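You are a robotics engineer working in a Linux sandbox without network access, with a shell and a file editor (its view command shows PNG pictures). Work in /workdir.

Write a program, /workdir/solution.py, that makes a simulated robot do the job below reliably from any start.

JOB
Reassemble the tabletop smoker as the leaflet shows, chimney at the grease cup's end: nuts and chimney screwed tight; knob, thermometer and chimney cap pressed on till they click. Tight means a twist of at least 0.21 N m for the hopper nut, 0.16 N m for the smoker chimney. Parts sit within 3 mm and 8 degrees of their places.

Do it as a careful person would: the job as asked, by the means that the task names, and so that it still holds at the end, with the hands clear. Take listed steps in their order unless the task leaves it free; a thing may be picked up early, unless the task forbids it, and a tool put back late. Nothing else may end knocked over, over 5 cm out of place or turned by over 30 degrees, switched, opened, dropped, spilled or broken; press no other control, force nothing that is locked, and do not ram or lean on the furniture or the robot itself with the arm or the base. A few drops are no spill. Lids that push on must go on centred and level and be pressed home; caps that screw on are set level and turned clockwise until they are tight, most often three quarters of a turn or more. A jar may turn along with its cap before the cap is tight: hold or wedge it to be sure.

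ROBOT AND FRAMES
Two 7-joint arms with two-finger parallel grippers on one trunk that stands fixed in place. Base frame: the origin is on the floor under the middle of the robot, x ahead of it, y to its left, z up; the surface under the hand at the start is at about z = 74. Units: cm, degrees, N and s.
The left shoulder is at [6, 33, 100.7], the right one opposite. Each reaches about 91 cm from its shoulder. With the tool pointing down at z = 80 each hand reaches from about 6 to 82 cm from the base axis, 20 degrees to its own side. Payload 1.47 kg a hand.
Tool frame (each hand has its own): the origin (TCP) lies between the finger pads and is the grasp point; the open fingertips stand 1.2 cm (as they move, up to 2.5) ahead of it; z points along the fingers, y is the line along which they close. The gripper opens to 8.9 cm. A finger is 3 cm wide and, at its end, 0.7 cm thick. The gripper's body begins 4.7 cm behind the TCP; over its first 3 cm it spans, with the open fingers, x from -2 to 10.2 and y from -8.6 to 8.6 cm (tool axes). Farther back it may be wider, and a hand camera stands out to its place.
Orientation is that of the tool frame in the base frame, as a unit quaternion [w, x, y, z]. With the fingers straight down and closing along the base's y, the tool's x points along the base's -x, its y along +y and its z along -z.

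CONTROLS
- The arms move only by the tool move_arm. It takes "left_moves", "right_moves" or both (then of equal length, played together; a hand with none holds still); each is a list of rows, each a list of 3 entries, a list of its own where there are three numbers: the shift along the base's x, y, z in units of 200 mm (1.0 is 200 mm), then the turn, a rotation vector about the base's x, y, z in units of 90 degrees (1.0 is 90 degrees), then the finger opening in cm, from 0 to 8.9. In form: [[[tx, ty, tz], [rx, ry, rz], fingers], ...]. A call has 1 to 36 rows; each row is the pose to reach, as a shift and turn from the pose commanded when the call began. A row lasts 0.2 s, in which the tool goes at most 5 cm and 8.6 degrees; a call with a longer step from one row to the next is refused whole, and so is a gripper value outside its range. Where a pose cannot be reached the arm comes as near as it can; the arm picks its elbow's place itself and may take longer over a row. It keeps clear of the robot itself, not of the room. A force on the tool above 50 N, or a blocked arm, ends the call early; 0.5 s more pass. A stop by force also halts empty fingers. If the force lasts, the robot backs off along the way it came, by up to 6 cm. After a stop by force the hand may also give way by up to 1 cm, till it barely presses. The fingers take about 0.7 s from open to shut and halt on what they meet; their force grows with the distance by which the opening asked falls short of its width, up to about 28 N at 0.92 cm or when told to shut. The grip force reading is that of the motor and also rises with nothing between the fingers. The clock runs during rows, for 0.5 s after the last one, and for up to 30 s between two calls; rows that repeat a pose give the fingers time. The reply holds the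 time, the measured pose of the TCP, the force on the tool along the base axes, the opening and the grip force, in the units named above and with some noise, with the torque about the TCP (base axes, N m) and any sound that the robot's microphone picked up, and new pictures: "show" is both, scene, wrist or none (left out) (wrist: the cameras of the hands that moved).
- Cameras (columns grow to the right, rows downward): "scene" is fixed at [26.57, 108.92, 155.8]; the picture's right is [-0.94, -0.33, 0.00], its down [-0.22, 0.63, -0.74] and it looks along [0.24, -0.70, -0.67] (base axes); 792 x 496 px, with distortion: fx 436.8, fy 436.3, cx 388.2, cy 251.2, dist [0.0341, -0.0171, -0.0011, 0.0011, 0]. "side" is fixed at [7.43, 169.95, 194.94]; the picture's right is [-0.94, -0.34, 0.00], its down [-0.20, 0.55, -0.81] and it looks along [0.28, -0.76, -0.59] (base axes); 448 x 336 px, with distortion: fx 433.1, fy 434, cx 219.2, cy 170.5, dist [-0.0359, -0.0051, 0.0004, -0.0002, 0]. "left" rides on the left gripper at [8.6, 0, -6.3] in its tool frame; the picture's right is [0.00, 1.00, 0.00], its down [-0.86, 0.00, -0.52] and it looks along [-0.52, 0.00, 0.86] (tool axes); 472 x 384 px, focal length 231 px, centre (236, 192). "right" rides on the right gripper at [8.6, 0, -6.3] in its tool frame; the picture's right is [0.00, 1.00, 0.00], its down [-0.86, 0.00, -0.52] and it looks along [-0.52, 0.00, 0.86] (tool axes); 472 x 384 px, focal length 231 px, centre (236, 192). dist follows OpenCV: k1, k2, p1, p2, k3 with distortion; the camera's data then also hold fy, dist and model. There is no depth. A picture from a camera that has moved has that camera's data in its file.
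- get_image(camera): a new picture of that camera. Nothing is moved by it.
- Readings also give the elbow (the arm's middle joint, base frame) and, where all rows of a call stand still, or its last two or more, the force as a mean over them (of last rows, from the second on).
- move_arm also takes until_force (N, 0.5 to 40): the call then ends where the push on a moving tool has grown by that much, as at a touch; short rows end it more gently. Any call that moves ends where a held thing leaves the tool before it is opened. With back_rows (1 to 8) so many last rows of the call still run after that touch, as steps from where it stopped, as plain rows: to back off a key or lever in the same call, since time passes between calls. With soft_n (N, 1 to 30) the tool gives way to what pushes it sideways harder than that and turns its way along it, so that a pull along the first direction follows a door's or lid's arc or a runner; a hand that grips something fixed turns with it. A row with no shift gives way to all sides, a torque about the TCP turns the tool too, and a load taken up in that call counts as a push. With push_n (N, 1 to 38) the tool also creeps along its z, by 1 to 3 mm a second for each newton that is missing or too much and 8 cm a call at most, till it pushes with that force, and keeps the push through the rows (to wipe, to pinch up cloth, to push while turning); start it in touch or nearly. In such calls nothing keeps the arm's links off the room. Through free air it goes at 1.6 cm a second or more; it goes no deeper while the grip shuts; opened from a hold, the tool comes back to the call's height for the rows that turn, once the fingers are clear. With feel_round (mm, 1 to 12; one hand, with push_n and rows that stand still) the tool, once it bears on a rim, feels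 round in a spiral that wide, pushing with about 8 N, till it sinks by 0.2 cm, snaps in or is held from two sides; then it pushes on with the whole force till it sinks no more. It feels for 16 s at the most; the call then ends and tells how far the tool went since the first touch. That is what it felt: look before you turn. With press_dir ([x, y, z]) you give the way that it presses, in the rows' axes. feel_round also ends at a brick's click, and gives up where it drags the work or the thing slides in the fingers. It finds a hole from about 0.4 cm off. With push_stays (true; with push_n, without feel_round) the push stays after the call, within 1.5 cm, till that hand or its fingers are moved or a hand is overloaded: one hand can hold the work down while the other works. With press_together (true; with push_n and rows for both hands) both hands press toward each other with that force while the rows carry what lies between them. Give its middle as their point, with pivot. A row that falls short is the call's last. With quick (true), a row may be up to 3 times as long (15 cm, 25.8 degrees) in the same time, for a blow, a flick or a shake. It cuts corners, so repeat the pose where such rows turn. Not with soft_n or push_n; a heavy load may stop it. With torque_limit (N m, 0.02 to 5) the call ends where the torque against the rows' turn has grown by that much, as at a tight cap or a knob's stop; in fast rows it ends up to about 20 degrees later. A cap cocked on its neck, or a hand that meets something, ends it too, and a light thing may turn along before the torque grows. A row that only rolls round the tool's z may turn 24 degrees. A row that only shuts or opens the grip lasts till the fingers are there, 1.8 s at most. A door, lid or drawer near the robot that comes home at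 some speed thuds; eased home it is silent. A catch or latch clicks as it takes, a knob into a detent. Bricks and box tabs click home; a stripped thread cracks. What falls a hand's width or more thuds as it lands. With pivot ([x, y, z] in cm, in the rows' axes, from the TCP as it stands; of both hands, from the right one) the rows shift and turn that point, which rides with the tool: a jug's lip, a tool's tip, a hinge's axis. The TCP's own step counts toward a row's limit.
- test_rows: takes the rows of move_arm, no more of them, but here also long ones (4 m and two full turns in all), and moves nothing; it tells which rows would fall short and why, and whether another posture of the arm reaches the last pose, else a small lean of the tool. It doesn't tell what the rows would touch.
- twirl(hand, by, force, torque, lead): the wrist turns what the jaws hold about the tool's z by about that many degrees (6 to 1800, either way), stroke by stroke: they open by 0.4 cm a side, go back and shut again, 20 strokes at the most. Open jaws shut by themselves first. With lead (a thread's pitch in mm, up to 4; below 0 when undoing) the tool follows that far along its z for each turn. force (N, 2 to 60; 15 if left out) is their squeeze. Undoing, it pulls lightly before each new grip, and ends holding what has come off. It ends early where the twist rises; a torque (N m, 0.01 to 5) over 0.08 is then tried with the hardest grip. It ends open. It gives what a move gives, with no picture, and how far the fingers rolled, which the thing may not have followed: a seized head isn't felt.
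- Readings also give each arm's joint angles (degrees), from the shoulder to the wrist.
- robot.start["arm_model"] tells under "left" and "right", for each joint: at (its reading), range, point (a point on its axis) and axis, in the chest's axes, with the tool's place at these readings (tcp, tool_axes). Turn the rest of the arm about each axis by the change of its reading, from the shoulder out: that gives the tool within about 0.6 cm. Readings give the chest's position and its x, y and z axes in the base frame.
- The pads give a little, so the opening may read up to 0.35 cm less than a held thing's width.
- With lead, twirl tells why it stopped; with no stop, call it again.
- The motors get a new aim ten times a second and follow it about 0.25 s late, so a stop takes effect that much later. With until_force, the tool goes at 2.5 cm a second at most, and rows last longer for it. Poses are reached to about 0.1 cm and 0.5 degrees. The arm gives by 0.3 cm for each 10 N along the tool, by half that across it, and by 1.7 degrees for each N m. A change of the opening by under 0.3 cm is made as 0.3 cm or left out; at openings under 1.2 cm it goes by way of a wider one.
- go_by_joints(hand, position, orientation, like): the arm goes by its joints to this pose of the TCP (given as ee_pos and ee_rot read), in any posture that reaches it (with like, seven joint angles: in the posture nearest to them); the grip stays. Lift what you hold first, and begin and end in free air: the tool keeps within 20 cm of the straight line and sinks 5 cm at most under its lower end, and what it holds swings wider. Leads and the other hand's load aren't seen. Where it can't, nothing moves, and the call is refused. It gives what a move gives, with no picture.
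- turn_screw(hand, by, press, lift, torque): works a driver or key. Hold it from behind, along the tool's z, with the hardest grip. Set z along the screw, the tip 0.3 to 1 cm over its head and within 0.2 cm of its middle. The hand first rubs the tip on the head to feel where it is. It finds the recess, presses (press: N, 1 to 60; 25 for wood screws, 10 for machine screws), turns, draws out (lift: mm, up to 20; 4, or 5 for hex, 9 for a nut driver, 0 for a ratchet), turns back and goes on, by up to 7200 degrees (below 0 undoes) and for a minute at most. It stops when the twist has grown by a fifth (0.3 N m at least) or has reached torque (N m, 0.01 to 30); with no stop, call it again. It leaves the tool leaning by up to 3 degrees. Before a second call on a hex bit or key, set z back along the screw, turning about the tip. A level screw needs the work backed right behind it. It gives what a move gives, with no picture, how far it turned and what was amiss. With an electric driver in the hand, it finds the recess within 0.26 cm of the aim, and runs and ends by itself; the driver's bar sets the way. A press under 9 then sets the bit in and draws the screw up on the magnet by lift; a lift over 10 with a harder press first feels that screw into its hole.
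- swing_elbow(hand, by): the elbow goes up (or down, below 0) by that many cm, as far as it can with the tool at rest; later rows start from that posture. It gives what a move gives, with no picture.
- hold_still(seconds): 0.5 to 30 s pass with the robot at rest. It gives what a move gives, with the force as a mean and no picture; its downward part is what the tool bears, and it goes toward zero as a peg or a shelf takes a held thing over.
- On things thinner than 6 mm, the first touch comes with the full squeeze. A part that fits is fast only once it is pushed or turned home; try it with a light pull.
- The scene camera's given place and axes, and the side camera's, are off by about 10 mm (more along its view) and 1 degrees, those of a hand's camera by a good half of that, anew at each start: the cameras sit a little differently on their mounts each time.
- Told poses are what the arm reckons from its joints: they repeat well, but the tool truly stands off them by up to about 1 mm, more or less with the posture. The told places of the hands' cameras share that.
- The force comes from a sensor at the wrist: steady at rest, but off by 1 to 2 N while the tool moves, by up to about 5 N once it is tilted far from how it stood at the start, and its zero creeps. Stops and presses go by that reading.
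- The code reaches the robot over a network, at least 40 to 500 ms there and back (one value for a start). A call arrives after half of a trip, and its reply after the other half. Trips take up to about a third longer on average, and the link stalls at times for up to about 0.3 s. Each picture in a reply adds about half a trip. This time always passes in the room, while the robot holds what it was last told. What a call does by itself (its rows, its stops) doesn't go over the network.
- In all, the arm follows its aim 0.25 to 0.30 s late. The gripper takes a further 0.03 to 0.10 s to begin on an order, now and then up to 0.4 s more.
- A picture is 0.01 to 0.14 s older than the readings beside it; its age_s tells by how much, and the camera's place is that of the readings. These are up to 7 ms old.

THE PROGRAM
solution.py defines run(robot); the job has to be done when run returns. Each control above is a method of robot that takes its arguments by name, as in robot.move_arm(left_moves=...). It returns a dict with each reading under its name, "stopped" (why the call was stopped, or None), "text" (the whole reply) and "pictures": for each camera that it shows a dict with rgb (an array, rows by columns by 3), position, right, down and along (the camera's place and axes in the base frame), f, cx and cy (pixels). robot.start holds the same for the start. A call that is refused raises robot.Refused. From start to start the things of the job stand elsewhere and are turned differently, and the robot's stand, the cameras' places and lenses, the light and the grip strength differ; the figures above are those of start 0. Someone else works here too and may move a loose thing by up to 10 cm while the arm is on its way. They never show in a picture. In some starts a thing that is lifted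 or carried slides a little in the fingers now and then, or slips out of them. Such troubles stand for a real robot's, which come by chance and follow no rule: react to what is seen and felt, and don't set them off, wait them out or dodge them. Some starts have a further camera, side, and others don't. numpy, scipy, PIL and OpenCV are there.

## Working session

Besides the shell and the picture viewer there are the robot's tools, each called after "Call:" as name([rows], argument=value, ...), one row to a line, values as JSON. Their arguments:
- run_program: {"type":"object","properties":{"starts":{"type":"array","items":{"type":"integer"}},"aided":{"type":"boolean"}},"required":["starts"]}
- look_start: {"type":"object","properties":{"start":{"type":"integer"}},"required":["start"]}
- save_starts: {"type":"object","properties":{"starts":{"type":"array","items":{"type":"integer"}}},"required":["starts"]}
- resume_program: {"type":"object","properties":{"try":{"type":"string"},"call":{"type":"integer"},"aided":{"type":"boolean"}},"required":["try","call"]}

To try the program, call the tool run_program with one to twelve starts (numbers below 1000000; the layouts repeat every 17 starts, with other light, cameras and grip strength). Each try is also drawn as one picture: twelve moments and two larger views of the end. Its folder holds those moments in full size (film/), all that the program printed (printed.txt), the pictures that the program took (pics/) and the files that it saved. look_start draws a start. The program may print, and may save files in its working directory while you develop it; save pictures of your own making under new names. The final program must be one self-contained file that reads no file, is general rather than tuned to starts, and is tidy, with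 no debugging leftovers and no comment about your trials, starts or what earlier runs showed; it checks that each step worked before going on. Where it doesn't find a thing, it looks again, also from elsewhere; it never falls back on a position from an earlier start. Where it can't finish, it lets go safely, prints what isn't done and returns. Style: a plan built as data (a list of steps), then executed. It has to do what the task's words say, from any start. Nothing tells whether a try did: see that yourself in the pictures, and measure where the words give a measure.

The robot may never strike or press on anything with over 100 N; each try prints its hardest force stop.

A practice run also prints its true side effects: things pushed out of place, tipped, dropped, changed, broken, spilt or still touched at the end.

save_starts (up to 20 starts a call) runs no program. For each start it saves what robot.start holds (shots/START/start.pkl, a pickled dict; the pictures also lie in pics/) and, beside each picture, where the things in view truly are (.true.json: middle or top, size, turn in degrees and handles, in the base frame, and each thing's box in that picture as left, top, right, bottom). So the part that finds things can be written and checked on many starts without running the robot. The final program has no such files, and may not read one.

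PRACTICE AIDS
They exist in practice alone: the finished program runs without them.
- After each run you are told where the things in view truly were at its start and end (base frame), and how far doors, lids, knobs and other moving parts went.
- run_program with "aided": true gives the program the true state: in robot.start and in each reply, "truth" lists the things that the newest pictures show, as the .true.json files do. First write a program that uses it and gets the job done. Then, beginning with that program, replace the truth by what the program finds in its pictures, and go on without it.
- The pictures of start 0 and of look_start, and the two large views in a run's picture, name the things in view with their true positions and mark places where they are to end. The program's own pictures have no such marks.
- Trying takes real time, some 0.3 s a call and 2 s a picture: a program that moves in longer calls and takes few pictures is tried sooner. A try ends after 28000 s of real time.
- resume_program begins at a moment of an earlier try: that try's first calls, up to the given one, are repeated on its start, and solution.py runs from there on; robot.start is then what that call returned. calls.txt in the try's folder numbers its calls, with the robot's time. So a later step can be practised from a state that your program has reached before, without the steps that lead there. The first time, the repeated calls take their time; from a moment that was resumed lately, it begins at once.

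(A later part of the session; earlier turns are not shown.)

```bash
cd /workdir; cat src/30_arm.py src/40_see.py
```

```text
# ---------------------------------------------------------------- arms

FINGERS_DOWN = np.diag([-1.0, 1.0, -1.0])
CAMERA = frame([8.6, 0, -6.3], np.array([[0, 1, 0], [-0.855, 0, -0.5185], [-0.5185, 0, 0.855]]).T)
CAMERA_PITCH = 31.2
WIDE = 8.9
WRIST_BACK, WRIST_ASIDE = 24.7, 7.6
NEAREST, FARTHEST = 19.0, 64.3


def tool_axes(roll, tilt=0.0):
    """The camera side faces away from the bearing `roll`; with a tilt the fingers point toward that bearing."""
    return turn([0, 0, roll]) @ turn([0, -tilt, 0]) @ FINGERS_DOWN


def roll_of(tools):
    """A tool's orientation is this roll about the vertical, followed by a lean."""
    across, along = tools[..., :3, 0], tools[..., :3, 2]
    return bearing(-across - along * across[..., 2:] / (1.000001 - along[..., 2:]))


def lean_of(tool):
    axis = np.cross(-UP, tool[:3, 2])
    return unit(axis) * np.degrees(np.arctan2(length(axis), -tool[2, 2]))


class Arm:
    """One arm: knows what it reaches, keeps its commanded pose and turns lists of poses into rows."""

    def __init__(self, robot, side):
        self.robot, self.side = robot, side
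        self.sign = 1 if side == "left" else -1
        self.shoulder = np.array(robot.start["chest position"]) + robot.start["arm_model"][side]["point"][0]
        self.opening, self.load, self.parked = WIDE, None, False
        self.mount, self.wood = np.eye(4), None
        self.read(robot.start)
        self.resync()

    def read(self, reply):
        w, x, y, z = reply[self.side + "_ee_rot"]
        self.reply = reply
        self.pose = frame(reply[self.side + "_ee_pos"], Rotation.from_quat([x, y, z, w]).as_matrix())
        self.gap = reply[self.side + "_opening"]
        self.force = np.array(reply.get(self.side + "_mean force", reply[self.side + "_wrist_force"]), float)
        self.joints = reply[self.side + "_joint angles"]

    def resync(self):
        self.aim = self.pose
        near = self.middle_roll(self.pose) + self.sign * self.joints[6]
        self.roll = near + wrap(roll_of(self.pose) - near)

    def middle_roll(self, tools):
        """The roll at which the last joint is in the middle of its range; the elbow swings out across the chest."""
        azimuth = bearing(tools[..., :3, 3] - self.shoulder)
        return azimuth + 180 + self.sign * 45 * ramp(-self.sign * azimuth, 35, 65)

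    def roll_for(self, tool):
        middle = self.middle_roll(tool)
        return middle + wrap(roll_of(tool) - middle)

    def wrist(self, tools):
        return tools[..., :3, 3] - WRIST_BACK * tools[..., :3, 2]

    def spans(self, tools):
        """How far the arm is stretched at these poses, and the level distance of the wrist from the shoulder."""
        along, wrist = tools[..., :3, 2], self.wrist(tools) - self.shoulder
        inward = unit(along * (wrist * along).sum(-1, keepdims=True) - wrist)
        return np.linalg.norm(wrist + WRIST_ASIDE * inward, axis=-1), np.linalg.norm(wrist[..., :2], axis=-1)

    def strain(self, tools):
        """How awkward these poses are for the arm; infinite where they are out of its reach."""
        stretch, near = self.spans(tools)
        twist = np.abs(wrap(roll_of(tools) - self.middle_roll(tools)))
        across = ramp(-self.sign * bearing(tools[..., :3, 3] - self.shoulder), 45, 70)
        cost = 2 * ramp(stretch, 58, FARTHEST) + 2 * ramp(near, 25, NEAREST) + (twist / 120) ** 4 + twist / 400 + 4 * across
        return np.where((stretch < FARTHEST) & (near > NEAREST) & (twist < 150) & (tools[..., 2, 2] < -0.4), cost, np.inf)

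    def within_reach(self, tool):
        """The pose, moved toward or away from the shoulder as far as the arm needs it."""
        outward = heading(bearing(self.wrist(tool) - self.shoulder))
        for _ in range(4):
            stretch, near = self.spans(tool)
            tool = shifted(tool, outward * (max(NEAREST - near, 0) - max(stretch - FARTHEST, 0)))
        return tool

    def between(self, poses, step, angle):
        """Closely spaced (pose, unwrapped roll) pairs through the poses."""
        last, last_roll, path = self.aim, self.roll, []
        for pose in poses:
            lean0, lean1, change = lean_of(last), lean_of(pose), wrap(roll_of(pose) - last_roll)
            roll = last_roll + change if abs(change) < 25 else self.roll_for(pose)
            swing = np.hypot(length(lean1 - lean0), roll - last_roll)
            count = int(max(1, np.ceil(length(pose[:3, 3] - last[:3, 3]) / step), np.ceil(swing / angle)))
            for t in np.arange(1, count + 1) / count:
                now = last_roll + t * (roll - last_roll)
                axes = turn(lean0 + t * (lean1 - lean0)) @ tool_axes(now)
                path.append((frame(last[:3, 3] + t * (pose[:3, 3] - last[:3, 3]), axes), now))
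            last, last_roll = pose, roll
        return path

    def rows(self, poses):
        return {self.side + "_moves": [
            [((pose[:3, 3] - self.aim[:3, 3]) / 20).tolist(),
             (turn_vector(pose[:3, :3] @ self.aim[:3, :3].T) / 90).tolist(), float(self.opening)] for pose in poses]}

    def move(self, poses, opening=None, step=4.5, angle=7.5, rest=0, **options):
        """Go through the poses; tells whether the hand got to the last one."""
        if opening is not None:
            self.opening = float(np.clip(opening, 0, WIDE))
        path = self.between(poses, step, angle)
        path += path[-1:] * rest
        self.parked = False
        while path:
            count = max(1, sum(np.cumprod([abs(roll - self.roll) < 150 for _, roll in path[:36]])))
            now, path = path[:count], path[count:]
            self.read(self.robot.move_arm(**self.rows([pose for pose, _ in now]), **options))
            self.aim, self.roll = now[-1]
            if self.reply["stopped"] or "out of reach" in self.reply["text"]:
                self.resync()
                return False
        return True

    def stay(self, rows, **options):
        return self.move([self.aim], rest=rows - 1, **options)


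# ---------------------------------------------------------------- pictures

def colour_classes(tones):
    """How much each pixel looks like each colour; tones are log RGB relative to the table's wood."""
    light = (tones[..., 0] + tones[..., 1] + tones[..., 2]) / 3
    warm = (tones[..., 0] - tones[..., 2]) / 0.36
    reddish = tones[..., 0] - tones[..., 1] - 0.11 * warm
    wood = ramp(np.abs(warm), 0.45, 0.2) * ramp(np.abs(reddish), 0.1, 0.05) * ramp(light, -0.85, -0.55)
    red, blue = ramp(reddish, 0.06, 0.16), ramp(warm, -1.6, -2.2)
    grey = ramp(warm, -0.2, -0.5) * (1 - blue) * (1 - red)
    dark = np.maximum(ramp(light, -0.25, -0.6) * (1 - red) * (1 - blue), grey * ramp(light, 0.1, -0.25))
    return np.stack([np.maximum(wood, blue), grey * ramp(light, -1.2, -0.7), dark, red,
                     ramp(warm, 0.4, 0.9) * (1 - red), blue, grey * ramp(light, -0.1, 0.15)], -1)


def sample(image, pixels, kind=cv2.INTER_LINEAR):
    """The image's values at an array of pixel positions."""
    flat = np.clip(pixels.reshape(len(pixels), -1, 2), -9, 999).astype(np.float32)
    values = cv2.remap(image, flat, None, kind, borderMode=cv2.BORDER_REPLICATE)
    return values.reshape(pixels.shape[:-1] + image.shape[2:])


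class View:
    """A wrist camera's picture, with the camera's place."""

    def __init__(self, arm):
        picture = arm.reply["pictures"][arm.side]
        axes = Rotation.from_matrix(np.array([picture[k] for k in ("right", "down", "along")]).T).as_matrix()
        self.arm, self.tool, self.gap, self.rgb = arm, arm.pose, arm.gap, picture["rgb"]
        self.told = frame(picture["position"], axes)
        self.focal, self.centre = picture["f"], np.array([picture["cx"], picture["cy"]]) - 0.5
        self.update()

    def update(self):
        """Apply the arm's present idea of the camera's mount."""
        self.pose = self.told @ self.arm.mount
        self.eye, self.back = self.pose[:3, 3], inverse(self.pose)
        self.clear = np.zeros(self.rgb.shape[:2], np.uint8)
        self.clear[3:-3, 3:-3] = 1
        for _, rings in hand(self.gap, 0.12):
            corners = self.pixels(carry(self.tool, rings.reshape(-1, 3)))
            cv2.fillConvexPoly(self.clear, cv2.convexHull(np.clip(corners, -3000, 3000).astype(np.int32)), 0)

    def pixels(self, points):
        local = carry(self.back, points)
        return local[..., :2] / np.maximum(local[..., 2:], 0.5) * self.focal + self.centre

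    def shows(self, points, blockers=()):
        """Which points are in the picture, behind neither the fingers nor one of the (solid, pose) blockers."""
        seen = sample(self.clear, self.pixels(points), cv2.INTER_NEAREST) > 0
        rays = unit(points - self.eye)
        for solid, pose in blockers if seen.any() else ():
            middle = carry(pose, solid.middle) - self.eye
            near = seen & (middle @ middle - (rays @ middle) ** 2 < solid.bound ** 2)
            if near.any():
                back = inverse(pose)
                seen[near] = ~solid.hides(carry(back, self.eye), carry(back, points[near]))
        return seen

    def tones(self):
        return cv2.LUT(self.rgb, np.log(np.arange(256.0) + 4).astype(np.float32)) - self.arm.wood

    def flat(self, image, corner, cell, size):
        """The image drawn onto a level grid with rows along x and columns along y."""
        lens = np.array([[self.focal, 0, self.centre[0]], [0, self.focal, self.centre[1]], [0, 0, 1]])
        grid = np.array([[0, cell, corner[0]], [cell, 0, corner[1]], [0, 0, corner[2]], [0, 0, 1]])
        flags = cv2.INTER_LINEAR | cv2.WARP_INVERSE_MAP
        return cv2.warpPerspective(image, lens @ self.back[:3] @ grid, size[::-1], flags=flags)


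def wood_tone(views):
    """Log RGB of the table's wood as one camera sees it."""
    tones = np.concatenate([np.log(cv2.blur(view.rgb, (3, 3))[view.clear > 0][::11] + 4.0) for view in views])
    hues, middle = tones[:, [0, 2]] - tones[:, 1:2], np.array([0.11, -0.25])
    for width in (0.12, 0.08, 0.05):
        wooden = (np.linalg.norm(hues - middle, axis=1) < width) & (tones[:, 1] > np.percentile(tones[:, 1], 35))
        middle = np.median(hues[wooden], 0)
    return (np.median(tones[wooden, 1]) + np.array([middle[0], 0, middle[1]])).astype(np.float32)


def mount_from_features(views):
    """The camera's offset on its mount that makes the rays to matched features meet."""
    finder, rays, marks, pairs = cv2.SIFT_create(contrastThreshold=0.015), [], [], []
    for view in views:
        grey = (255 * (cv2.cvtColor(view.rgb, cv2.COLOR_RGB2GRAY) / 255) ** 0.7).astype(np.uint8)
        spots, found = finder.detectAndCompute(grey, cv2.erode(view.clear, np.ones((15, 15))))
        spots = (np.array([spot.pt for spot in spots]).reshape(-1, 2) - 0.25 - view.centre) / view.focal
        rays.append(np.c_[spots, np.ones(len(spots))])
        marks.append(np.sqrt(found / found.sum(1, keepdims=True)) if len(spots) > 2 else None)
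    for i, j in itertools.combinations([k for k, found in enumerate(marks) if found is not None], 2):
        distance = np.sqrt(np.maximum(2 - 2 * marks[i] @ marks[j].T, 0))
        best, ranked = distance.argmin(1), np.sort(distance, 1)
        good = (ranked[:, 0] < 0.75 * ranked[:, 1]) & (distance.argmin(0)[best] == np.arange(len(best)))
        pairs += [(i, j, rays[i][k], rays[j][best[k]]) for k in np.flatnonzero(good)]
    first, second, rays_a, rays_b = map(np.array, zip(*pairs))
    told = np.array([view.told for view in views])

    def meeting(change):
        poses = told @ nudged(np.eye(4), change)
        a, b, base = poses[first, :3, :3], poses[second, :3, :3], poses[second, :3, 3] - poses[first, :3, 3]
        ray_a, ray_b = np.einsum("nij,nj->ni", a, rays_a), np.einsum("nij,nj->ni", b, rays_b)
        line_a = np.einsum("nji,nj->ni", a, np.cross(base, ray_b))
        line_b = np.einsum("nji,nj->ni", b, np.cross(base, ray_a))
        miss = (rays_a * line_a).sum(1) / np.linalg.norm(np.c_[line_a[:, :2], line_b[:, :2]], axis=1)
        normal = np.cross(ray_a, ray_b)
        depth = (np.cross(base, ray_b) * normal).sum(1) / (normal * normal).sum(1)
        return miss * views[0].focal, poses[first, 2, 3] + depth * ray_a[:, 2], depth

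    change = np.zeros(6)
    miss, height, depth = meeting(change)
    sound = (np.abs(miss) < 16) & (depth > 5) & (np.abs(height - TABLE - 12) < 18)
    for scale in (4, 2, 1, 0.5):
        change = least_squares(lambda c: np.r_[meeting(c)[0][sound], 0.7 * c], change, loss="cauchy", f_scale=scale).x
    return nudged(np.eye(4), change)


# ---------------------------------------------------------------- fitting a solid to edges

def outline_in(view, solid, pose, blockers):
    """The points of a solid's outline that a picture shows, and the outline's direction there."""
    if view.shows(carry(pose, solid.probes)).any():
        spacing = length(carry(pose, solid.middle) - view.eye) / 130 * max(1, solid.radius / 5) ** 0.7
        points, along = solid.outline_points(carry(inverse(pose), view.eye), spacing)
        if len(points):
            seen = view.shows(carry(pose, points), blockers)
            return carry(pose, points[seen]), along[seen] @ pose[:3, :3].T
    return np.zeros((0, 3)), np.zeros((0, 3))


def pad_edges(view):
    """Points on the edges of the finger pads that stand out against the table, and the edges' direction."""
    corner = np.array([-1.5, view.gap / 2 + 0.025, fingertip(view.gap) - 0.05])
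    along = np.repeat([[1, 0, 0], [0, 0, -1]], 12, 0)
    points = corner + along * np.tile(np.linspace(0.4, 2.6, 12), 2)[:, None]
    return carry(view.tool, np.r_[points, points * [1, -1, 1]]), np.r_[along, along] @ view.tool[:3, :3].T


def edge_profiles(view, points, along, origin, reach):
    """For points on an outline: the contrast across it in half pixels, and the pixels per shift and turn."""
    steps = np.arange(-reach - 1, reach + 1.01, 0.5)
    if not len(points):
        return np.zeros((0, len(steps) - 2)), np.zeros((0, 6))
    pixels = view.pixels(points)
    tangent = unit(view.pixels(points + 0.05 * along) - pixels)
    normal = tangent[:, ::-1] * [-1, 1]
    strips = pixels[:, None, None] + steps[:, None, None] * normal[:, None, None]
    strips = strips + np.array([[-1], [0], [1]]) * tangent[:, None, None]
    profile = (sample(view.rgb, strips, cv2.INTER_CUBIC) / np.float32(255)).mean(2) ** 0.8
    profile += 1.5 * (profile - profile.mean(2, keepdims=True))
    rates = np.stack([((view.pixels(points + 0.01 * axis) - pixels) * normal).sum(1) / 0.01 for axis in np.eye(3)], 1)
    return (np.linalg.norm(profile[:, 2:] - profile[:, :-2], axis=2),
            np.c_[rates, np.radians(np.cross(points - origin, rates))])


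def solid_profiles(views, solid, pose, reach, blockers):
    each = [edge_profiles(view, *outline_in(view, solid, pose, blockers), pose[:3, 3], reach) for view in views]
    return tuple(map(np.concatenate, zip(*each)))


def nearest_edges(contrast, rates):
    """For each profile: the pixels to the likeliest edge and its weight; the rates pass through."""
    before, middle, after = contrast[:, :-2], contrast[:, 1:-1], contrast[:, 2:]
    reach = (middle.shape[1] + 1) / 4
    steps = np.arange(middle.shape[1]) / 2 - reach + 0.5
    appeal = np.sqrt(middle) * (middle >= after) * (middle > before) * np.exp(-0.5 * (steps / (0.6 * reach)) ** 2)
    best = np.arange(len(rates)), appeal.argmax(1)
    before, middle, after = before[best], middle[best], after[best]
    misses = steps[best[1]] + 0.25 * (before - after) / np.minimum(before - 2 * middle + after, -1e-6)
    weights = (appeal[best] > 0) * middle ** 2 / (middle ** 2 + 0.05 ** 2)
    return misses * (weights > 0), weights, rates


def lock_on(solid, pose, views, freedom, blockers, reach):
    """Of many trial steps, in units of the expected spread, the one that puts the outline on the most contrast."""
    contrast, rates = solid_profiles(views, solid, pose, reach, blockers)
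    best = np.zeros(freedom.shape[1])
    if len(rates) < 10:
        return best
    contrast, rates = thinned(350, contrast / (contrast + 0.1), (2 * rates @ freedom).astype(np.float32))
    contrast[:, [0, -1]] = contrast.mean()
    starts = np.arange(len(rates)) * contrast.shape[1]
    dice = np.random.default_rng(0).standard_normal((1500, len(best))).astype(np.float32)

    def worth(trials):
        places = np.clip(trials.astype(np.float32) @ rates.T + (2 * reach + 1.5), 0, contrast.shape[1] - 1)
        return contrast.ravel()[places.astype(np.int32) + starts].mean(1) - 0.003 * (trials ** 2).sum(1)

    trials = dice
    for width in (0.3, 0.1):
        leaders = trials[np.argsort(worth(trials))[-8:]]
        trials = np.r_[leaders, (leaders + width * dice[:400].reshape(50, 8, -1)).reshape(400, -1)]
    return trials[worth(trials).argmax()].astype(float)


def robust_step(rates, misses, weights, reach, so_far):
    """Least squares that discounts stray edges; the unknowns are in units of their expected spread."""
    step = np.zeros(rates.shape[1])
    for _ in range(5):
        trust = weights / (1 + ((misses - rates @ step) / (0.3 * reach)) ** 2) / reach ** 2
        step = np.linalg.solve(rates.T @ (rates * trust[:, None]) + np.eye(len(step)), rates.T @ (trust * misses) - so_far)
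    return step


def spread(shift=(0, 0, 0), turns=(0, 0, 0), axes=np.eye(3), lever=(0, 0, 0)):
    """The expected shifts and turns of a pose, as columns; the lever leads from the turns' pivot to its origin."""
    sizes, modes = np.r_[shift, turns], np.kron(np.eye(2), axes)
    modes[:3, 3:] = np.radians(np.cross(axes.T, lever)).T
    return (modes * sizes)[:, sizes > 0]


def fit(solid, pose, views, freedom, blockers=(), search=14):
    """The pose that lays the solid's outline on the pictures' edges, and the share of the outline that has an edge."""
    so_far = lock_on(solid, pose, views, freedom, blockers, search) if search else np.zeros(freedom.shape[1])
    pose = nudged(pose, freedom @ so_far)
    for reach in (3, 2, 1.5):
        misses, weights, rates = nearest_edges(*solid_profiles(views, solid, pose, reach, blockers))
        step = robust_step(rates @ freedom, misses, weights, reach, so_far)
        pose, so_far = nudged(pose, freedom @ step), so_far + step
    left = misses - rates @ freedom @ step
    return pose, float((weights * np.exp(-0.5 * (left / 0.6) ** 2)).sum() / (len(left) + 8))


# ---------------------------------------------------------------- searching the table

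class Chart:
    """Several pictures merged into plans of the table at any height: colours and the direction of edges."""

    def __init__(self, views, low, high, cell):
        self.low, self.cell, self.layers, self.views = np.array(low, float), cell, {}, views
        self.size = tuple(int(n) for n in np.ceil((np.array(high) - low) / cell))
        self.free = np.ones(self.size, bool)

    def layer(self, height):
        if height not in self.layers:
            total, weight = np.zeros(self.size + (9,), np.float32), np.full(self.size, 0.05, np.float32)
            for view in self.views:
                above = view.eye[2] - height
                centre = (view.eye[:2] - self.low) / self.cell
                low = np.clip(centre - 1.3 * above / self.cell, 0, self.size).astype(int)
                high = np.clip(centre + 1.3 * above / self.cell, 0, self.size).astype(int)
                if min(high - low) < 3:
                    continue
                grid = [*(self.low + low * self.cell), height], self.cell, tuple((high - low).tolist())
                tones = view.flat(cv2.GaussianBlur(view.tones(), (0, 0), 0.4 * self.cell * view.focal / above), *grid)
                x, y = (np.arange(low[k], high[k], dtype=np.float32) - np.float32(centre[k]) for k in (0, 1))
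                steep = 1 / (1 + (x[:, None] ** 2 + y ** 2) * np.float32(self.cell / above) ** 2) ** 3
                steep *= cv2.erode(view.flat(view.clear, *grid), np.ones((3, 3)))
                dx, dy = (cv2.Sobel(tones, cv2.CV_32F, k, 1 - k, scale=0.25) for k in (0, 1))
                xx, yy, xy = (np.einsum("ijk,ijk->ij", a, b) for a, b in ((dx, dx), (dy, dy), (dx, dy)))
                edges = np.stack([xx - yy, 2 * xy], -1) / (xx + yy + 0.06)[..., None]
                part = slice(low[0], high[0]), slice(low[1], high[1])
                total[part] += steep[..., None] * np.concatenate([colour_classes(tones), edges], -1)
                weight[part] += steep
            total /= weight[..., None]
            total[~self.free] = 0.6 * np.eye(9)[WOOD]
            self.layers[height] = (total * 127).astype(np.int8).transpose(2, 0, 1).copy()
        return self.layers[height]

    def tally(self, points, channels, factors):
        """For each cell the weighted sum of the layers at these points, taken from that cell."""
        total = np.zeros(self.size, np.float32)
        rows, columns = self.size
        for (x, y, z), channel, factor in zip(points, channels, factors):
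            i, j = int(round(x / self.cell)), int(round(y / self.cell))
            if abs(i) < rows and abs(j) < columns:
                layer = self.layer(TABLE + round((z - TABLE) / (2.5 * self.cell)) * 2.5 * self.cell)[channel]
                total[max(-i, 0):rows - i, max(-j, 0):columns - j] += (
                    np.float32(factor / 127) * layer[max(i, 0):rows + i, max(j, 0):columns + j])
        return total

    def inside(self, polygon):
        """Which cells lie in a polygon."""
        corners = np.round((np.asarray(polygon)[:, :2] - self.low) / self.cell)[:, ::-1].astype(np.int32)
        return cv2.fillPoly(np.zeros(self.size, np.uint8), [corners], 1) > 0

    def candidates(self, solid, rest, period, count):
        """The likeliest poses, in free cells, of a solid that rests on the table in the given way."""
        (edges, along), (skin, colours), ground = plan_marks(solid, rest)
        extent = np.linalg.norm(edges[:, :2], axis=1).max()
        best, yaws = np.full(self.size, -9, np.float32), np.zeros(self.size)
        for yaw in np.arange(0, period, np.degrees(1.6 * self.cell / extent)) if period else [0]:
            pose = at(0, 0, TABLE, yaw)
            twice = np.radians(2 * yaw) + 2 * np.arctan2(along[:, 1], along[:, 0])
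            score = self.tally(carry(pose, np.r_[edges, edges]), np.repeat([7, 8], len(edges)),
                               -np.r_[np.cos(twice), np.sin(twice)] / len(edges))
            score += 0.25
            score *= 0.1 + self.tally(carry(pose, skin), colours, np.full(len(skin), 1 / len(skin)))
            score *= 0.4 + self.tally(carry(pose, ground), [WOOD] * len(ground), np.full(len(ground), 1 / len(ground)))
            yaws[score > best], best = yaw, np.maximum(best, score)
        peaks = np.argwhere(self.free & (best == cv2.dilate(best, np.ones((5, 5)))))
        peaks = peaks[np.argsort(-best[tuple(peaks.T)])[:count]]
        return [(float(best[i, j]), at(*(self.low + self.cell * np.array([i, j])), TABLE, yaws[i, j]) @ rest) for i, j in peaks]


def thinned(count, *arrays):
    keep = np.unique((np.arange(count) * 0.618034 % 1 * len(arrays[0])).astype(int))
    return [array[keep] for array in arrays]


def footprint(solid, pose):
    return cv2.convexHull(carry(pose, solid.vertices)[:, :2].astype(np.float32))[:, 0]


def plan_marks(solid, rest):
    """What a solid at rest shows from above: points on its edges, on its skin and on the table around it."""
    eye = carry(inverse(rest), 400 * UP)
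    edges, along = solid.outline_points(eye, solid.radius / 25)
    skin, colours = solid.surface_points(300)
    seen = ~solid.hides(eye, skin, 0.02)
    rim = footprint(solid, rest) @ np.eye(2, 3)
    ground = np.concatenate([np.linspace(a, b, 1 + int(length(b - a) / 0.4), False) for a, b in zip(rim, np.roll(rim, 1, 0))])
    low, seen = edges[:, 2] < 14, seen & (skin[:, 2] < 14)
    return (thinned(70, carry(rest, edges[low]), along[low] @ rest[:3, :3].T), thinned(24, carry(rest, skin[seen]), colours[seen]),
            thinned(20, ground + unit(ground - ground.mean(0)) * (0.8 + solid.radius / 15))[0])


def colour_match(solid, pose, views, blockers=()):
    """How well the pictures show the solid's colours at this pose."""
    skin, colours = solid.surface_points(120)
    matches = [np.zeros(3)]
    for view in views:
        seen = view.shows(carry(pose, skin), blockers) & ~solid.hides(carry(inverse(pose), view.eye), skin, 0.02)
        if seen.any():
            tones = np.log(sample(view.rgb, view.pixels(carry(pose, skin[seen]))) + 4.0) - view.arm.wood
            classes = colour_classes(tones)
            classes[:, STEEL] = np.maximum(classes[:, STEEL], 0.5 * classes[:, [WOOD, DARK]].max(1))
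            matches.append(classes[np.arange(len(tones)), colours[seen]])
    return float(np.concatenate(matches).mean())


def best_views(views, solid, pose, count, blockers=()):
    """The pictures that show most of a solid, from near by and from above."""
    points = carry(pose, solid.probes)
    worth = [view.shows(points, blockers).mean() * (view.eye[2] - pose[2, 3]) / length(view.eye - pose[:3, 3]) ** 2
             for view in views]
    return [views[k] for k in np.argsort(worth)[::-1][:count] if worth[k] > 0.4 * max(worth)]


def camera_rates(view, pose, rates):
    """From the pixels per shift and turn of a solid: those per shift and turn of the camera, in its own axes."""
    turning = rates[:, 3:] + np.radians(np.cross(pose[:3, 3] - view.eye, rates[:, :3]))
    return -np.c_[rates[:, :3] @ view.pose[:3, :3], turning @ view.pose[:3, :3]]
```

```bash
cd /workdir; cat src/50_scene.py src/60_plan.py
```

```text
# ---------------------------------------------------------------- what lies where

WORKSPACE = (10, -85), (125, 95)
SEARCH_ORDER = (["smoker", "hood"],
                ["pan", "grate", "grate", "hopper", "cover", "guard", "baffle", "cradle", "stand"],
                ["leaflet"],
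                ["nut", "nut", "motor", "fan", "knob", "cup", "pot", "plate", "cap", "thermometer"],
                ["chimney", "auger"])


class Thing:
    def __init__(self, kind, pose):
        self.kind, self.solid, self.pose = kind, SOLIDS[kind], pose
        self.fitted = self.held = False

    @property
    def middle(self):
        return carry(self.pose, self.solid.middle)

    def covers(self, point):
        return cv2.pointPolygonTest(footprint(self.solid, self.pose), tuple(map(float, point[:2])), False) > 0


def resting_freedom(kind, pose, scale=1.0):
    """How a thing that rests on the table may differ from a pose; the auger may lean on its cradle."""
    radius = SOLIDS[kind].radius
    shift = scale * min(0.2 + radius / 25, 0.7)
    if kind == "auger":
        return np.c_[spread([shift] * 3, (0, 5 * scale, 3 * scale), turn([0, 0, yaw_of(pose)])),
                     np.kron([1, 200], pose[:3, 0]) * shift]
    return spread((shift, shift, 0), (0, 0, min(np.degrees(shift / radius), 6)))


class Scene:
    def __init__(self):
        self.things, self.table, self.level = [], None, TABLE

    def all(self, kind):
        return [thing for thing in self.things if thing.kind == kind]

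    def blockers(self, *but):
        return [(thing.solid, thing.pose) for thing in self.things if thing not in but]

    def find_table(self, views):
        chart = Chart(views, *WORKSPACE, 0.5)
        wood = cv2.morphologyEx((chart.layer(TABLE)[WOOD] - chart.layer(TABLE)[BLUE] > 90).astype(np.uint8), cv2.MORPH_OPEN, np.ones((5, 5)))
        _, labels, sizes, _ = cv2.connectedComponentsWithStats(wood)
        cells = np.argwhere((sizes[:, cv2.CC_STAT_AREA] > 150)[labels] & (wood > 0))
        self.table = cv2.boxPoints(cv2.minAreaRect((chart.low + chart.cell * cells).astype(np.float32)))

    def judge(self, kind, pose, views, but=None):
        """Fit a thing near a pose; gives how convincing that is, and the pose."""
        solid, blockers = SOLIDS[kind], self.blockers(but)
        views = best_views(views, solid, pose, 3, blockers)
        if not views:
            return 0.0, pose
        pose, edges = fit(solid, pose, views, resting_freedom(kind, pose), blockers)
        if kind in ("auger", "leaflet"):
            pose, edges = fit(solid, pose, views, resting_freedom(kind, pose), blockers)
        return edges * (0.3 + 0.7 * colour_match(solid, pose, views, blockers)), pose

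    def search(self, kinds, views, low, high, but=None):
        """Look for things of these kinds where no other thing is; gives the best explanation, thing by thing."""
        charts, guesses = {}, []
        for kind in sorted(set(kinds)):
            solid = SOLIDS[kind]
            cell = 0.3 if solid.radius < 5.5 else 0.5 if solid.radius < 12 else 0.9
            if cell not in charts:
                charts[cell] = chart = Chart(views, low, high, cell)
                chart.free = cv2.dilate(chart.inside(self.table).astype(np.uint8), np.ones((3, 3))) > 0
                for thing in self.things:
                    if thing is not but and thing.kind != "cradle":
                        chart.free &= ~chart.inside(footprint(thing.solid, thing.pose))
            found = sorted((c for rest in RESTS[kind] for c in charts[cell].candidates(solid, *rest, 5)), key=lambda c: -c[0])
            poses = [pose for score, pose in found[:6] if score > 0.4 * found[0][0]]
            if kind in ("hood", "chimney"):
                poses += [nudged(pose, np.r_[2 * (carry(pose, 3.25 * UP) - pose[:3, 3]) * [1, 1, 0], 0, 0, 180]) for pose in poses]
            guesses += [(*self.judge(kind, pose, views, but), kind) for pose in poses]
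        wanted, result = list(kinds), []
        for score, pose, kind in sorted(guesses, key=lambda guess: -guess[0]):
            thing = Thing(kind, pose)
            if kind in wanted and score > 0.15 and not any(t.covers(thing.middle) or thing.covers(t.middle) for t in result):
                thing.score = score
                thing.rival = max([0] + [s for s, p, k in guesses if k == kind and length(p[:3, 3] - pose[:3, 3]) > 2 and s < score])
                wanted.remove(kind)
                result.append(thing)
        return result

    def survey(self, views):
        """Find every thing that is still missing; gives the kinds that were not found."""
        self.find_table(views)
        missing = []
        for kinds in SEARCH_ORDER:
            wanted = [kind for k, kind in enumerate(kinds) if kinds[:k].count(kind) >= len(self.all(kind))]
            found = self.search(wanted, views, self.table.min(0) - 6, self.table.max(0) + 6)
            self.things += found
            missing += [kind for kind in set(wanted) if len(self.all(kind)) < kinds.count(kind)]
        return missing

    def adjust(self, views, arms):
        """Refine the cameras' mounts and the poses of all things together."""
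        things = [thing for thing in self.things if thing.kind not in ("leaflet", "auger", "cradle", "stand")]
        so_far = np.zeros(13 + 3 * len(things))
        for reach in (4, 3, 2, 1.5, 1.2):
            rows = []
            for view, (k, thing) in itertools.product(views, enumerate(things + [None])):
                if thing:
                    pose, found = thing.pose, solid_profiles([view], thing.solid, thing.pose, reach, self.blockers(thing))
                else:
                    pose, found = view.tool, edge_profiles(view, *pad_edges(view), view.tool[:3, 3], reach)
                misses, weights, rates = nearest_edges(*found)
                whole, first = np.zeros((len(misses), len(so_far)), np.float32), 6 * arms.index(view.arm)
                whole[:, first:first + 6] = camera_rates(view, pose, rates)
                if thing:
                    whole[:, [13 + 3 * k, 14 + 3 * k, 12, 15 + 3 * k]] = rates[:, [0, 1, 2, 5]]
                rows.append((whole, misses, weights))
            step = robust_step(*map(np.concatenate, zip(*rows)), reach, so_far)
            so_far += step
            for k, arm in enumerate(arms):
                arm.mount = arm.mount @ nudged(np.eye(4), step[6 * k:6 * k + 6])
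            for thing, (x, y, yaw) in zip(things, step[13:].reshape(-1, 3)):
                thing.pose = nudged(thing.pose, np.array([x, y, step[12], 0, 0, yaw]))
            self.level += step[12]
            for view in views:
                view.update()


# ---------------------------------------------------------------- room to move

def box_points(low, high, spacing):
    """A grid of points on the faces of a box."""
    lines = [np.linspace(a, b, 1 + int(np.ceil((b - a) / spacing))) for a, b in zip(low, high)]
    points = np.stack(np.meshgrid(*lines), -1).reshape(-1, 3)
    return points[((points == low) | (points == high)).any(1)]


def hand_points(gap):
    """Points on the outside of the fingers, the gripper and its camera, in the tool's frame."""
    tip, side = fingertip(gap), gap / 2
    half = np.concatenate([
        box_points((-1.5, side + 0.4, tip - 2), (1.5, side + 0.7, tip), 0.75),
        box_points((-1.6, side + 0.4, tip - 3.9), (1.6, side + 1.1, tip - 2), 1.1),
        box_points((-1.6, side + 0.3, tip - 7.5), (1.6, side + 4.1, tip - 4.4), 1.7),
        box_points((-2.2, 0, -8), (2.2, 5, -4.7), 1.7),
        box_points((6.8, 0, -9.5), (10.6, 2, -4.7), 1.7),
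        box_points((-3.9, 0, -23), (3.9, 5, -8), 3),
        box_points((-6.3, 0, -16), (-3.9, 2, -11), 3)])
    return np.r_[half, half * [1, -1, 1]].astype(np.float32)


class Relief:
    """The heights of things on a grid, as they are and widened by three margins."""
    CELL = 0.25
    EXACT, CLOSE, NEAR, FAR = range(4)

    def __init__(self, placed):
        self.size = (np.subtract(*WORKSPACE[::-1]) / self.CELL).astype(int)
        heights = np.full(self.size.prod(), TABLE, np.float32)
        for solid, pose in placed:
            points = carry(pose, solid.dust)
            points = points[np.argsort(points[:, 2])]
            cells = self.cells(points)
            heights[cells] = np.maximum(heights[cells], points[:, 2])
        discs = [cv2.getStructuringElement(cv2.MORPH_ELLIPSE, (n, n)) for n in (1, 5, 11, 23)]
        self.maps = [cv2.dilate(heights.reshape(self.size), disc).ravel() for disc in discs]

    def cells(self, points):
        i, j = (np.clip((points[..., k] - WORKSPACE[0][k]) / self.CELL, 0, self.size[k] - 1).astype(np.int32) for k in (0, 1))
        return i * self.size[1] + j

    def depths(self, tools, body):
        """For each margin and each pose, how deep the body's points lie under the heights."""
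        result = [np.zeros((4, 0))]
        for k in range(0, len(tools), 200):
            some = tools[k:k + 200].astype(np.float32)
            points = body @ some[:, :3, :3].transpose(0, 2, 1) + some[:, None, :3, 3]
            cells = self.cells(points)
            result.append([(heights[cells] - points[..., 2]).max(1) for heights in self.maps])
        return np.concatenate(result, 1)

    def forearm_depth(self, arm, tools):
        share = np.linspace(0, 0.6, 14)[:, None]
        points = arm.wrist(tools)[:, None] * (1 - share) + arm.shoulder * share
        return (self.maps[self.FAR][self.cells(points)] + 6.5 - points[..., 2]).max(1)


def effort(arm, tools, gap, rise, relief, own=None):
    """How hard it is to come down from `rise` to each pose; `own` is the relief of the part to be gripped."""
    cost = np.maximum(arm.strain(tools), arm.strain(tools + frame(rise * UP) - np.eye(4)))
    within, body = np.isfinite(cost), hand_points(gap)
    tools = tools[within]
    depths = relief.depths(tools, body)
    blocked = (depths[Relief.EXACT] > -0.1) | (relief.forearm_depth(arm, tools) > 0)
    if own:
        blocked |= own.depths(tools, body)[Relief.EXACT] > 0
    camera = relief.depths(tools, body[np.abs(body[:, 0]) > 2.1])[Relief.NEAR]
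    cost[within] += np.where(blocked, np.inf, 3 * ramp(depths[Relief.CLOSE], -0.2, 0.3)
                             + ramp(depths[Relief.NEAR], -0.2, 0.5) + 4 * ramp(camera, -1.5, 0))
    return cost


def flight(arm, goal, relief, step, angle):
    """Poses that lead the hand and its load over everything on the table to the goal."""
    body = hand_points(max(arm.gap, arm.opening))
    if arm.load:
        body = np.r_[body, carry(arm.load.hold, arm.load.solid.surface_points(400)[0]).astype(np.float32)]
    path = np.array([arm.aim] + [pose for pose, _ in arm.between([goal], step, angle)])
    for _ in range(3):
        needs = path[:, 2, 3] + np.maximum(relief.depths(path, body)[Relief.FAR] + 1.5, relief.forearm_depth(arm, path) + 1)
        apart = np.abs(np.subtract.outer(*[np.arange(len(path))] * 2))
        path[:, 2, 3] = np.maximum(path[:, 2, 3], (needs - 2.5 * np.maximum(apart - 1, 0)).max(1))
        path = np.array([arm.within_reach(pose) for pose in path])
    first, last = ([[pose] * 2 if pose[2, 3] > end[2, 3] + 1 else [] for pose, end in ((path[0], arm.aim), (path[-1], goal))])
    return first + list(path[1:]) + last + [goal]


# ---------------------------------------------------------------- grips

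Pinch = namedtuple("Pinch", "width tools costs")
PITCHES = (0, 10, -10, 20, -20, 30, -30, 38, -38, 45, -45, 52, -52, 58, -58)
ALL_ROUND = tuple(range(0, 360, 20))


def pinch(width, low, high, yaws=ALL_ROUND, x=0.0, leans=(0,), rest=UPRIGHT, cost=0.0):
    """Tool poses in a part's frame whose pads hold the stretch from low to high; at yaw 0 they close along y."""
    pad = box_points((-1.5, 0, fingertip(width) - 3.5), (1.5, 0, fingertip(width)), 0.1)
    tools, costs = [], []
    for pitch in PITCHES:
        points = pad @ tool_axes(0, pitch).T
        height = low - points[:, 2].min()
        tool = frame([-points[points[:, 2] + height < high, 0].mean(), 0, height], tool_axes(0, pitch))
        for yaw, lean in itertools.product(yaws, leans):
            leaning = frame((high - width / 2) * UP, turn([lean, 0, 0])) @ at(z=width / 2 - high)
            tools.append(inverse(rest) @ at(x, yaw=yaw) @ leaning @ tool)
            costs.append(cost + 0.07 * np.hypot(pitch, lean))
    return Pinch(width, np.array(tools), np.array(costs))


ALONG_X, ALONG_Y = (90, 270), (0, 180)
GRIPS = {
    "knob": [pinch(3.0, 0.35, 1.8)],
    "fan": [pinch(2.0, 3.2, 5.6, ALONG_Y)],
    "motor": [pinch(4.03, 2.15, 4.3, ALONG_X), pinch(3.94, 2.15, 4.55, ALONG_Y, cost=0.5)],
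    "auger": [pinch(2.5, -0.7, 1.25, ALONG_Y)],
    "hopper": [pinch(0.3, 6.7, 9.1, ALONG_X, x=5.35), pinch(0.3, 6.7, 9.1, ALONG_X, x=-5.35)],
    "nut": [pinch(2.92, 0.3, 1.45)],
    "guard": [pinch(0.39, 0.65, 2.4, ALONG_X), pinch(3.2, 0.65, 2.4, ALONG_Y, cost=2)],
    "cover": [pinch(2.36, 1.15, 3.0)],
    "cup": [pinch(4.4, 3.0, 4.8)],
    "pot": [pinch(5.6, 1.6, 3.6)],
    "plate": [pinch(0.98, 2.3, 4.0)],
    "baffle": [pinch(0.3, 5.1, 6.25, ALONG_Y), pinch(4.0, 5.1, 6.25, ALONG_X, cost=2)],
    "pan": [pinch(0.3, 0.55, 1.8, ALONG_Y), pinch(6.0, 0.55, 1.8, ALONG_X, cost=2)],
    "grate": [pinch(0.43, 0.7, 2.4, ALONG_X), pinch(3.5, 0.7, 2.4, ALONG_Y, cost=2)],
    "hood": [pinch(1.28, 8.4, 10.64, ALONG_Y, leans=PITCHES)],
    "thermometer": [pinch(3.86, 2.85, 3.9)],
    "chimney": [pinch(3.6, 4.0, 6.5), pinch(3.6, 0.35, 3.3, ALONG_Y, x=1.0, rest=lying(1.8, 3.25))],
    "cap": [pinch(1.96, 1.4, 2.36)],
}
HOVER, OPEN_BY, LET_GO_BY = 6.0, 1.6, 0.7
Move = namedtuple("Move", "cost arm width grip goal")


def grip_frame(thing):
    """The thing's pose without the roll of a lying cylinder, which makes no difference to a grip."""
    if thing.kind != "auger":
        return thing.pose
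    axis = thing.pose[:3, 0]
    side = unit(np.cross(UP, axis))
    return frame(thing.pose[:3, 3], np.array([axis, side, np.cross(axis, side)]).T)


class Router:
    """Chooses the arm and the grip for carrying a part, and a place on the table to change them."""

    def __init__(self, scene, arms, thing):
        self.scene, self.arms, self.thing = scene, arms, thing
        self.relief, self.own = Relief(scene.blockers(thing)), Relief([(thing.solid, thing.pose)])
        self.hands = list(itertools.product(arms, GRIPS[thing.kind]))

    def efforts(self, poses, slack, rise, own=None, sweep=(0,)):
        """One row for each pose of the part, one column for each arm and grip."""
        return np.concatenate([
            np.max([effort(arm, (np.array(poses) @ at(yaw=-a))[:, None] @ grips.tools, grips.width + slack, rise, self.relief, own)
                    for a in sweep], 0) + grips.costs / 2 for arm, grips in self.hands], 1)

    def cheapest(self, costs, goals):
        row, column = np.unravel_index(costs.argmin(), costs.shape)
        arm, width, grip = [(arm, grips.width, tool) for arm, grips in self.hands for tool in grips.tools][column]
        return Move(costs[row, column], arm, width, grip, goals[row])

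    def spots(self, rest):
        """Free places on the table for the part, in this way of resting."""
        solid = self.thing.solid
        radius = np.linalg.norm(carry(rest, solid.vertices)[:, :2], axis=1).max()
        free = (self.relief.maps[Relief.EXACT] <= TABLE).reshape(self.relief.size).astype(np.uint8)
        corners = (self.scene.table - WORKSPACE[0]) / Relief.CELL
        free &= cv2.fillPoly(np.zeros_like(free), [corners[:, ::-1].astype(np.int32)], 1)
        room = cv2.distanceTransform(free, cv2.DIST_L2, 5)[::8, ::8] * Relief.CELL - radius
        cells = np.argwhere(room > 1.5)
        places = WORKSPACE[0] + 8 * Relief.CELL * cells
        reach = np.array([np.linalg.norm(places - arm.shoulder[:2], axis=1) for arm in self.arms])
        order = np.argsort(np.abs(reach - 48).min(0) / 4 + reach.max(0) / 6 - np.minimum(room[tuple(cells.T)], 7))
        chosen = []
        for place in places[order]:
            if len(chosen) < 14 and all(length(place - other) > 7 for other in chosen):
                chosen.append(place)
        yaws = range(0, 360, 20) if rest is not UPRIGHT or RESTS[self.thing.kind][0][1] else [0]
        return [at(*place, self.scene.level, yaw) @ rest for place in chosen for yaw in yaws]

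    def next_move(self, goals, rise, sweep=(0,)):
        """The move to one of the goals, or else to a place from which they are reached."""
        start = grip_frame(self.thing)
        taking = self.efforts([start], LET_GO_BY if self.thing.fitted else OPEN_BY, HOVER, self.own)
        putting = self.efforts(goals, LET_GO_BY, rise, sweep=sweep)
        direct = self.cheapest(taking + putting, goals)
        if direct.cost < 9:
            return direct, True
        rest = lying(1.8, 3.25) if tilt_of(start) > 60 else at(z=1.25) if self.thing.kind == "auger" else UPRIGHT
        spots = self.spots(rest) if self.thing.kind != "thermometer" else []
        if spots:
            there = self.efforts(spots, OPEN_BY, HOVER)
            away = np.array([length(spot[:3, 3] - start[:3, 3]) / 40 for spot in spots])
            relay = self.cheapest(taking + there + ((there + putting.min(0)).min(1) + away + 3)[:, None], spots)
            if relay.cost < direct.cost:
                return relay, False
        if np.isinf(direct.cost):
            raise Trouble(f"no arm can bring the {self.thing.kind} to its place")
        return direct, True
```

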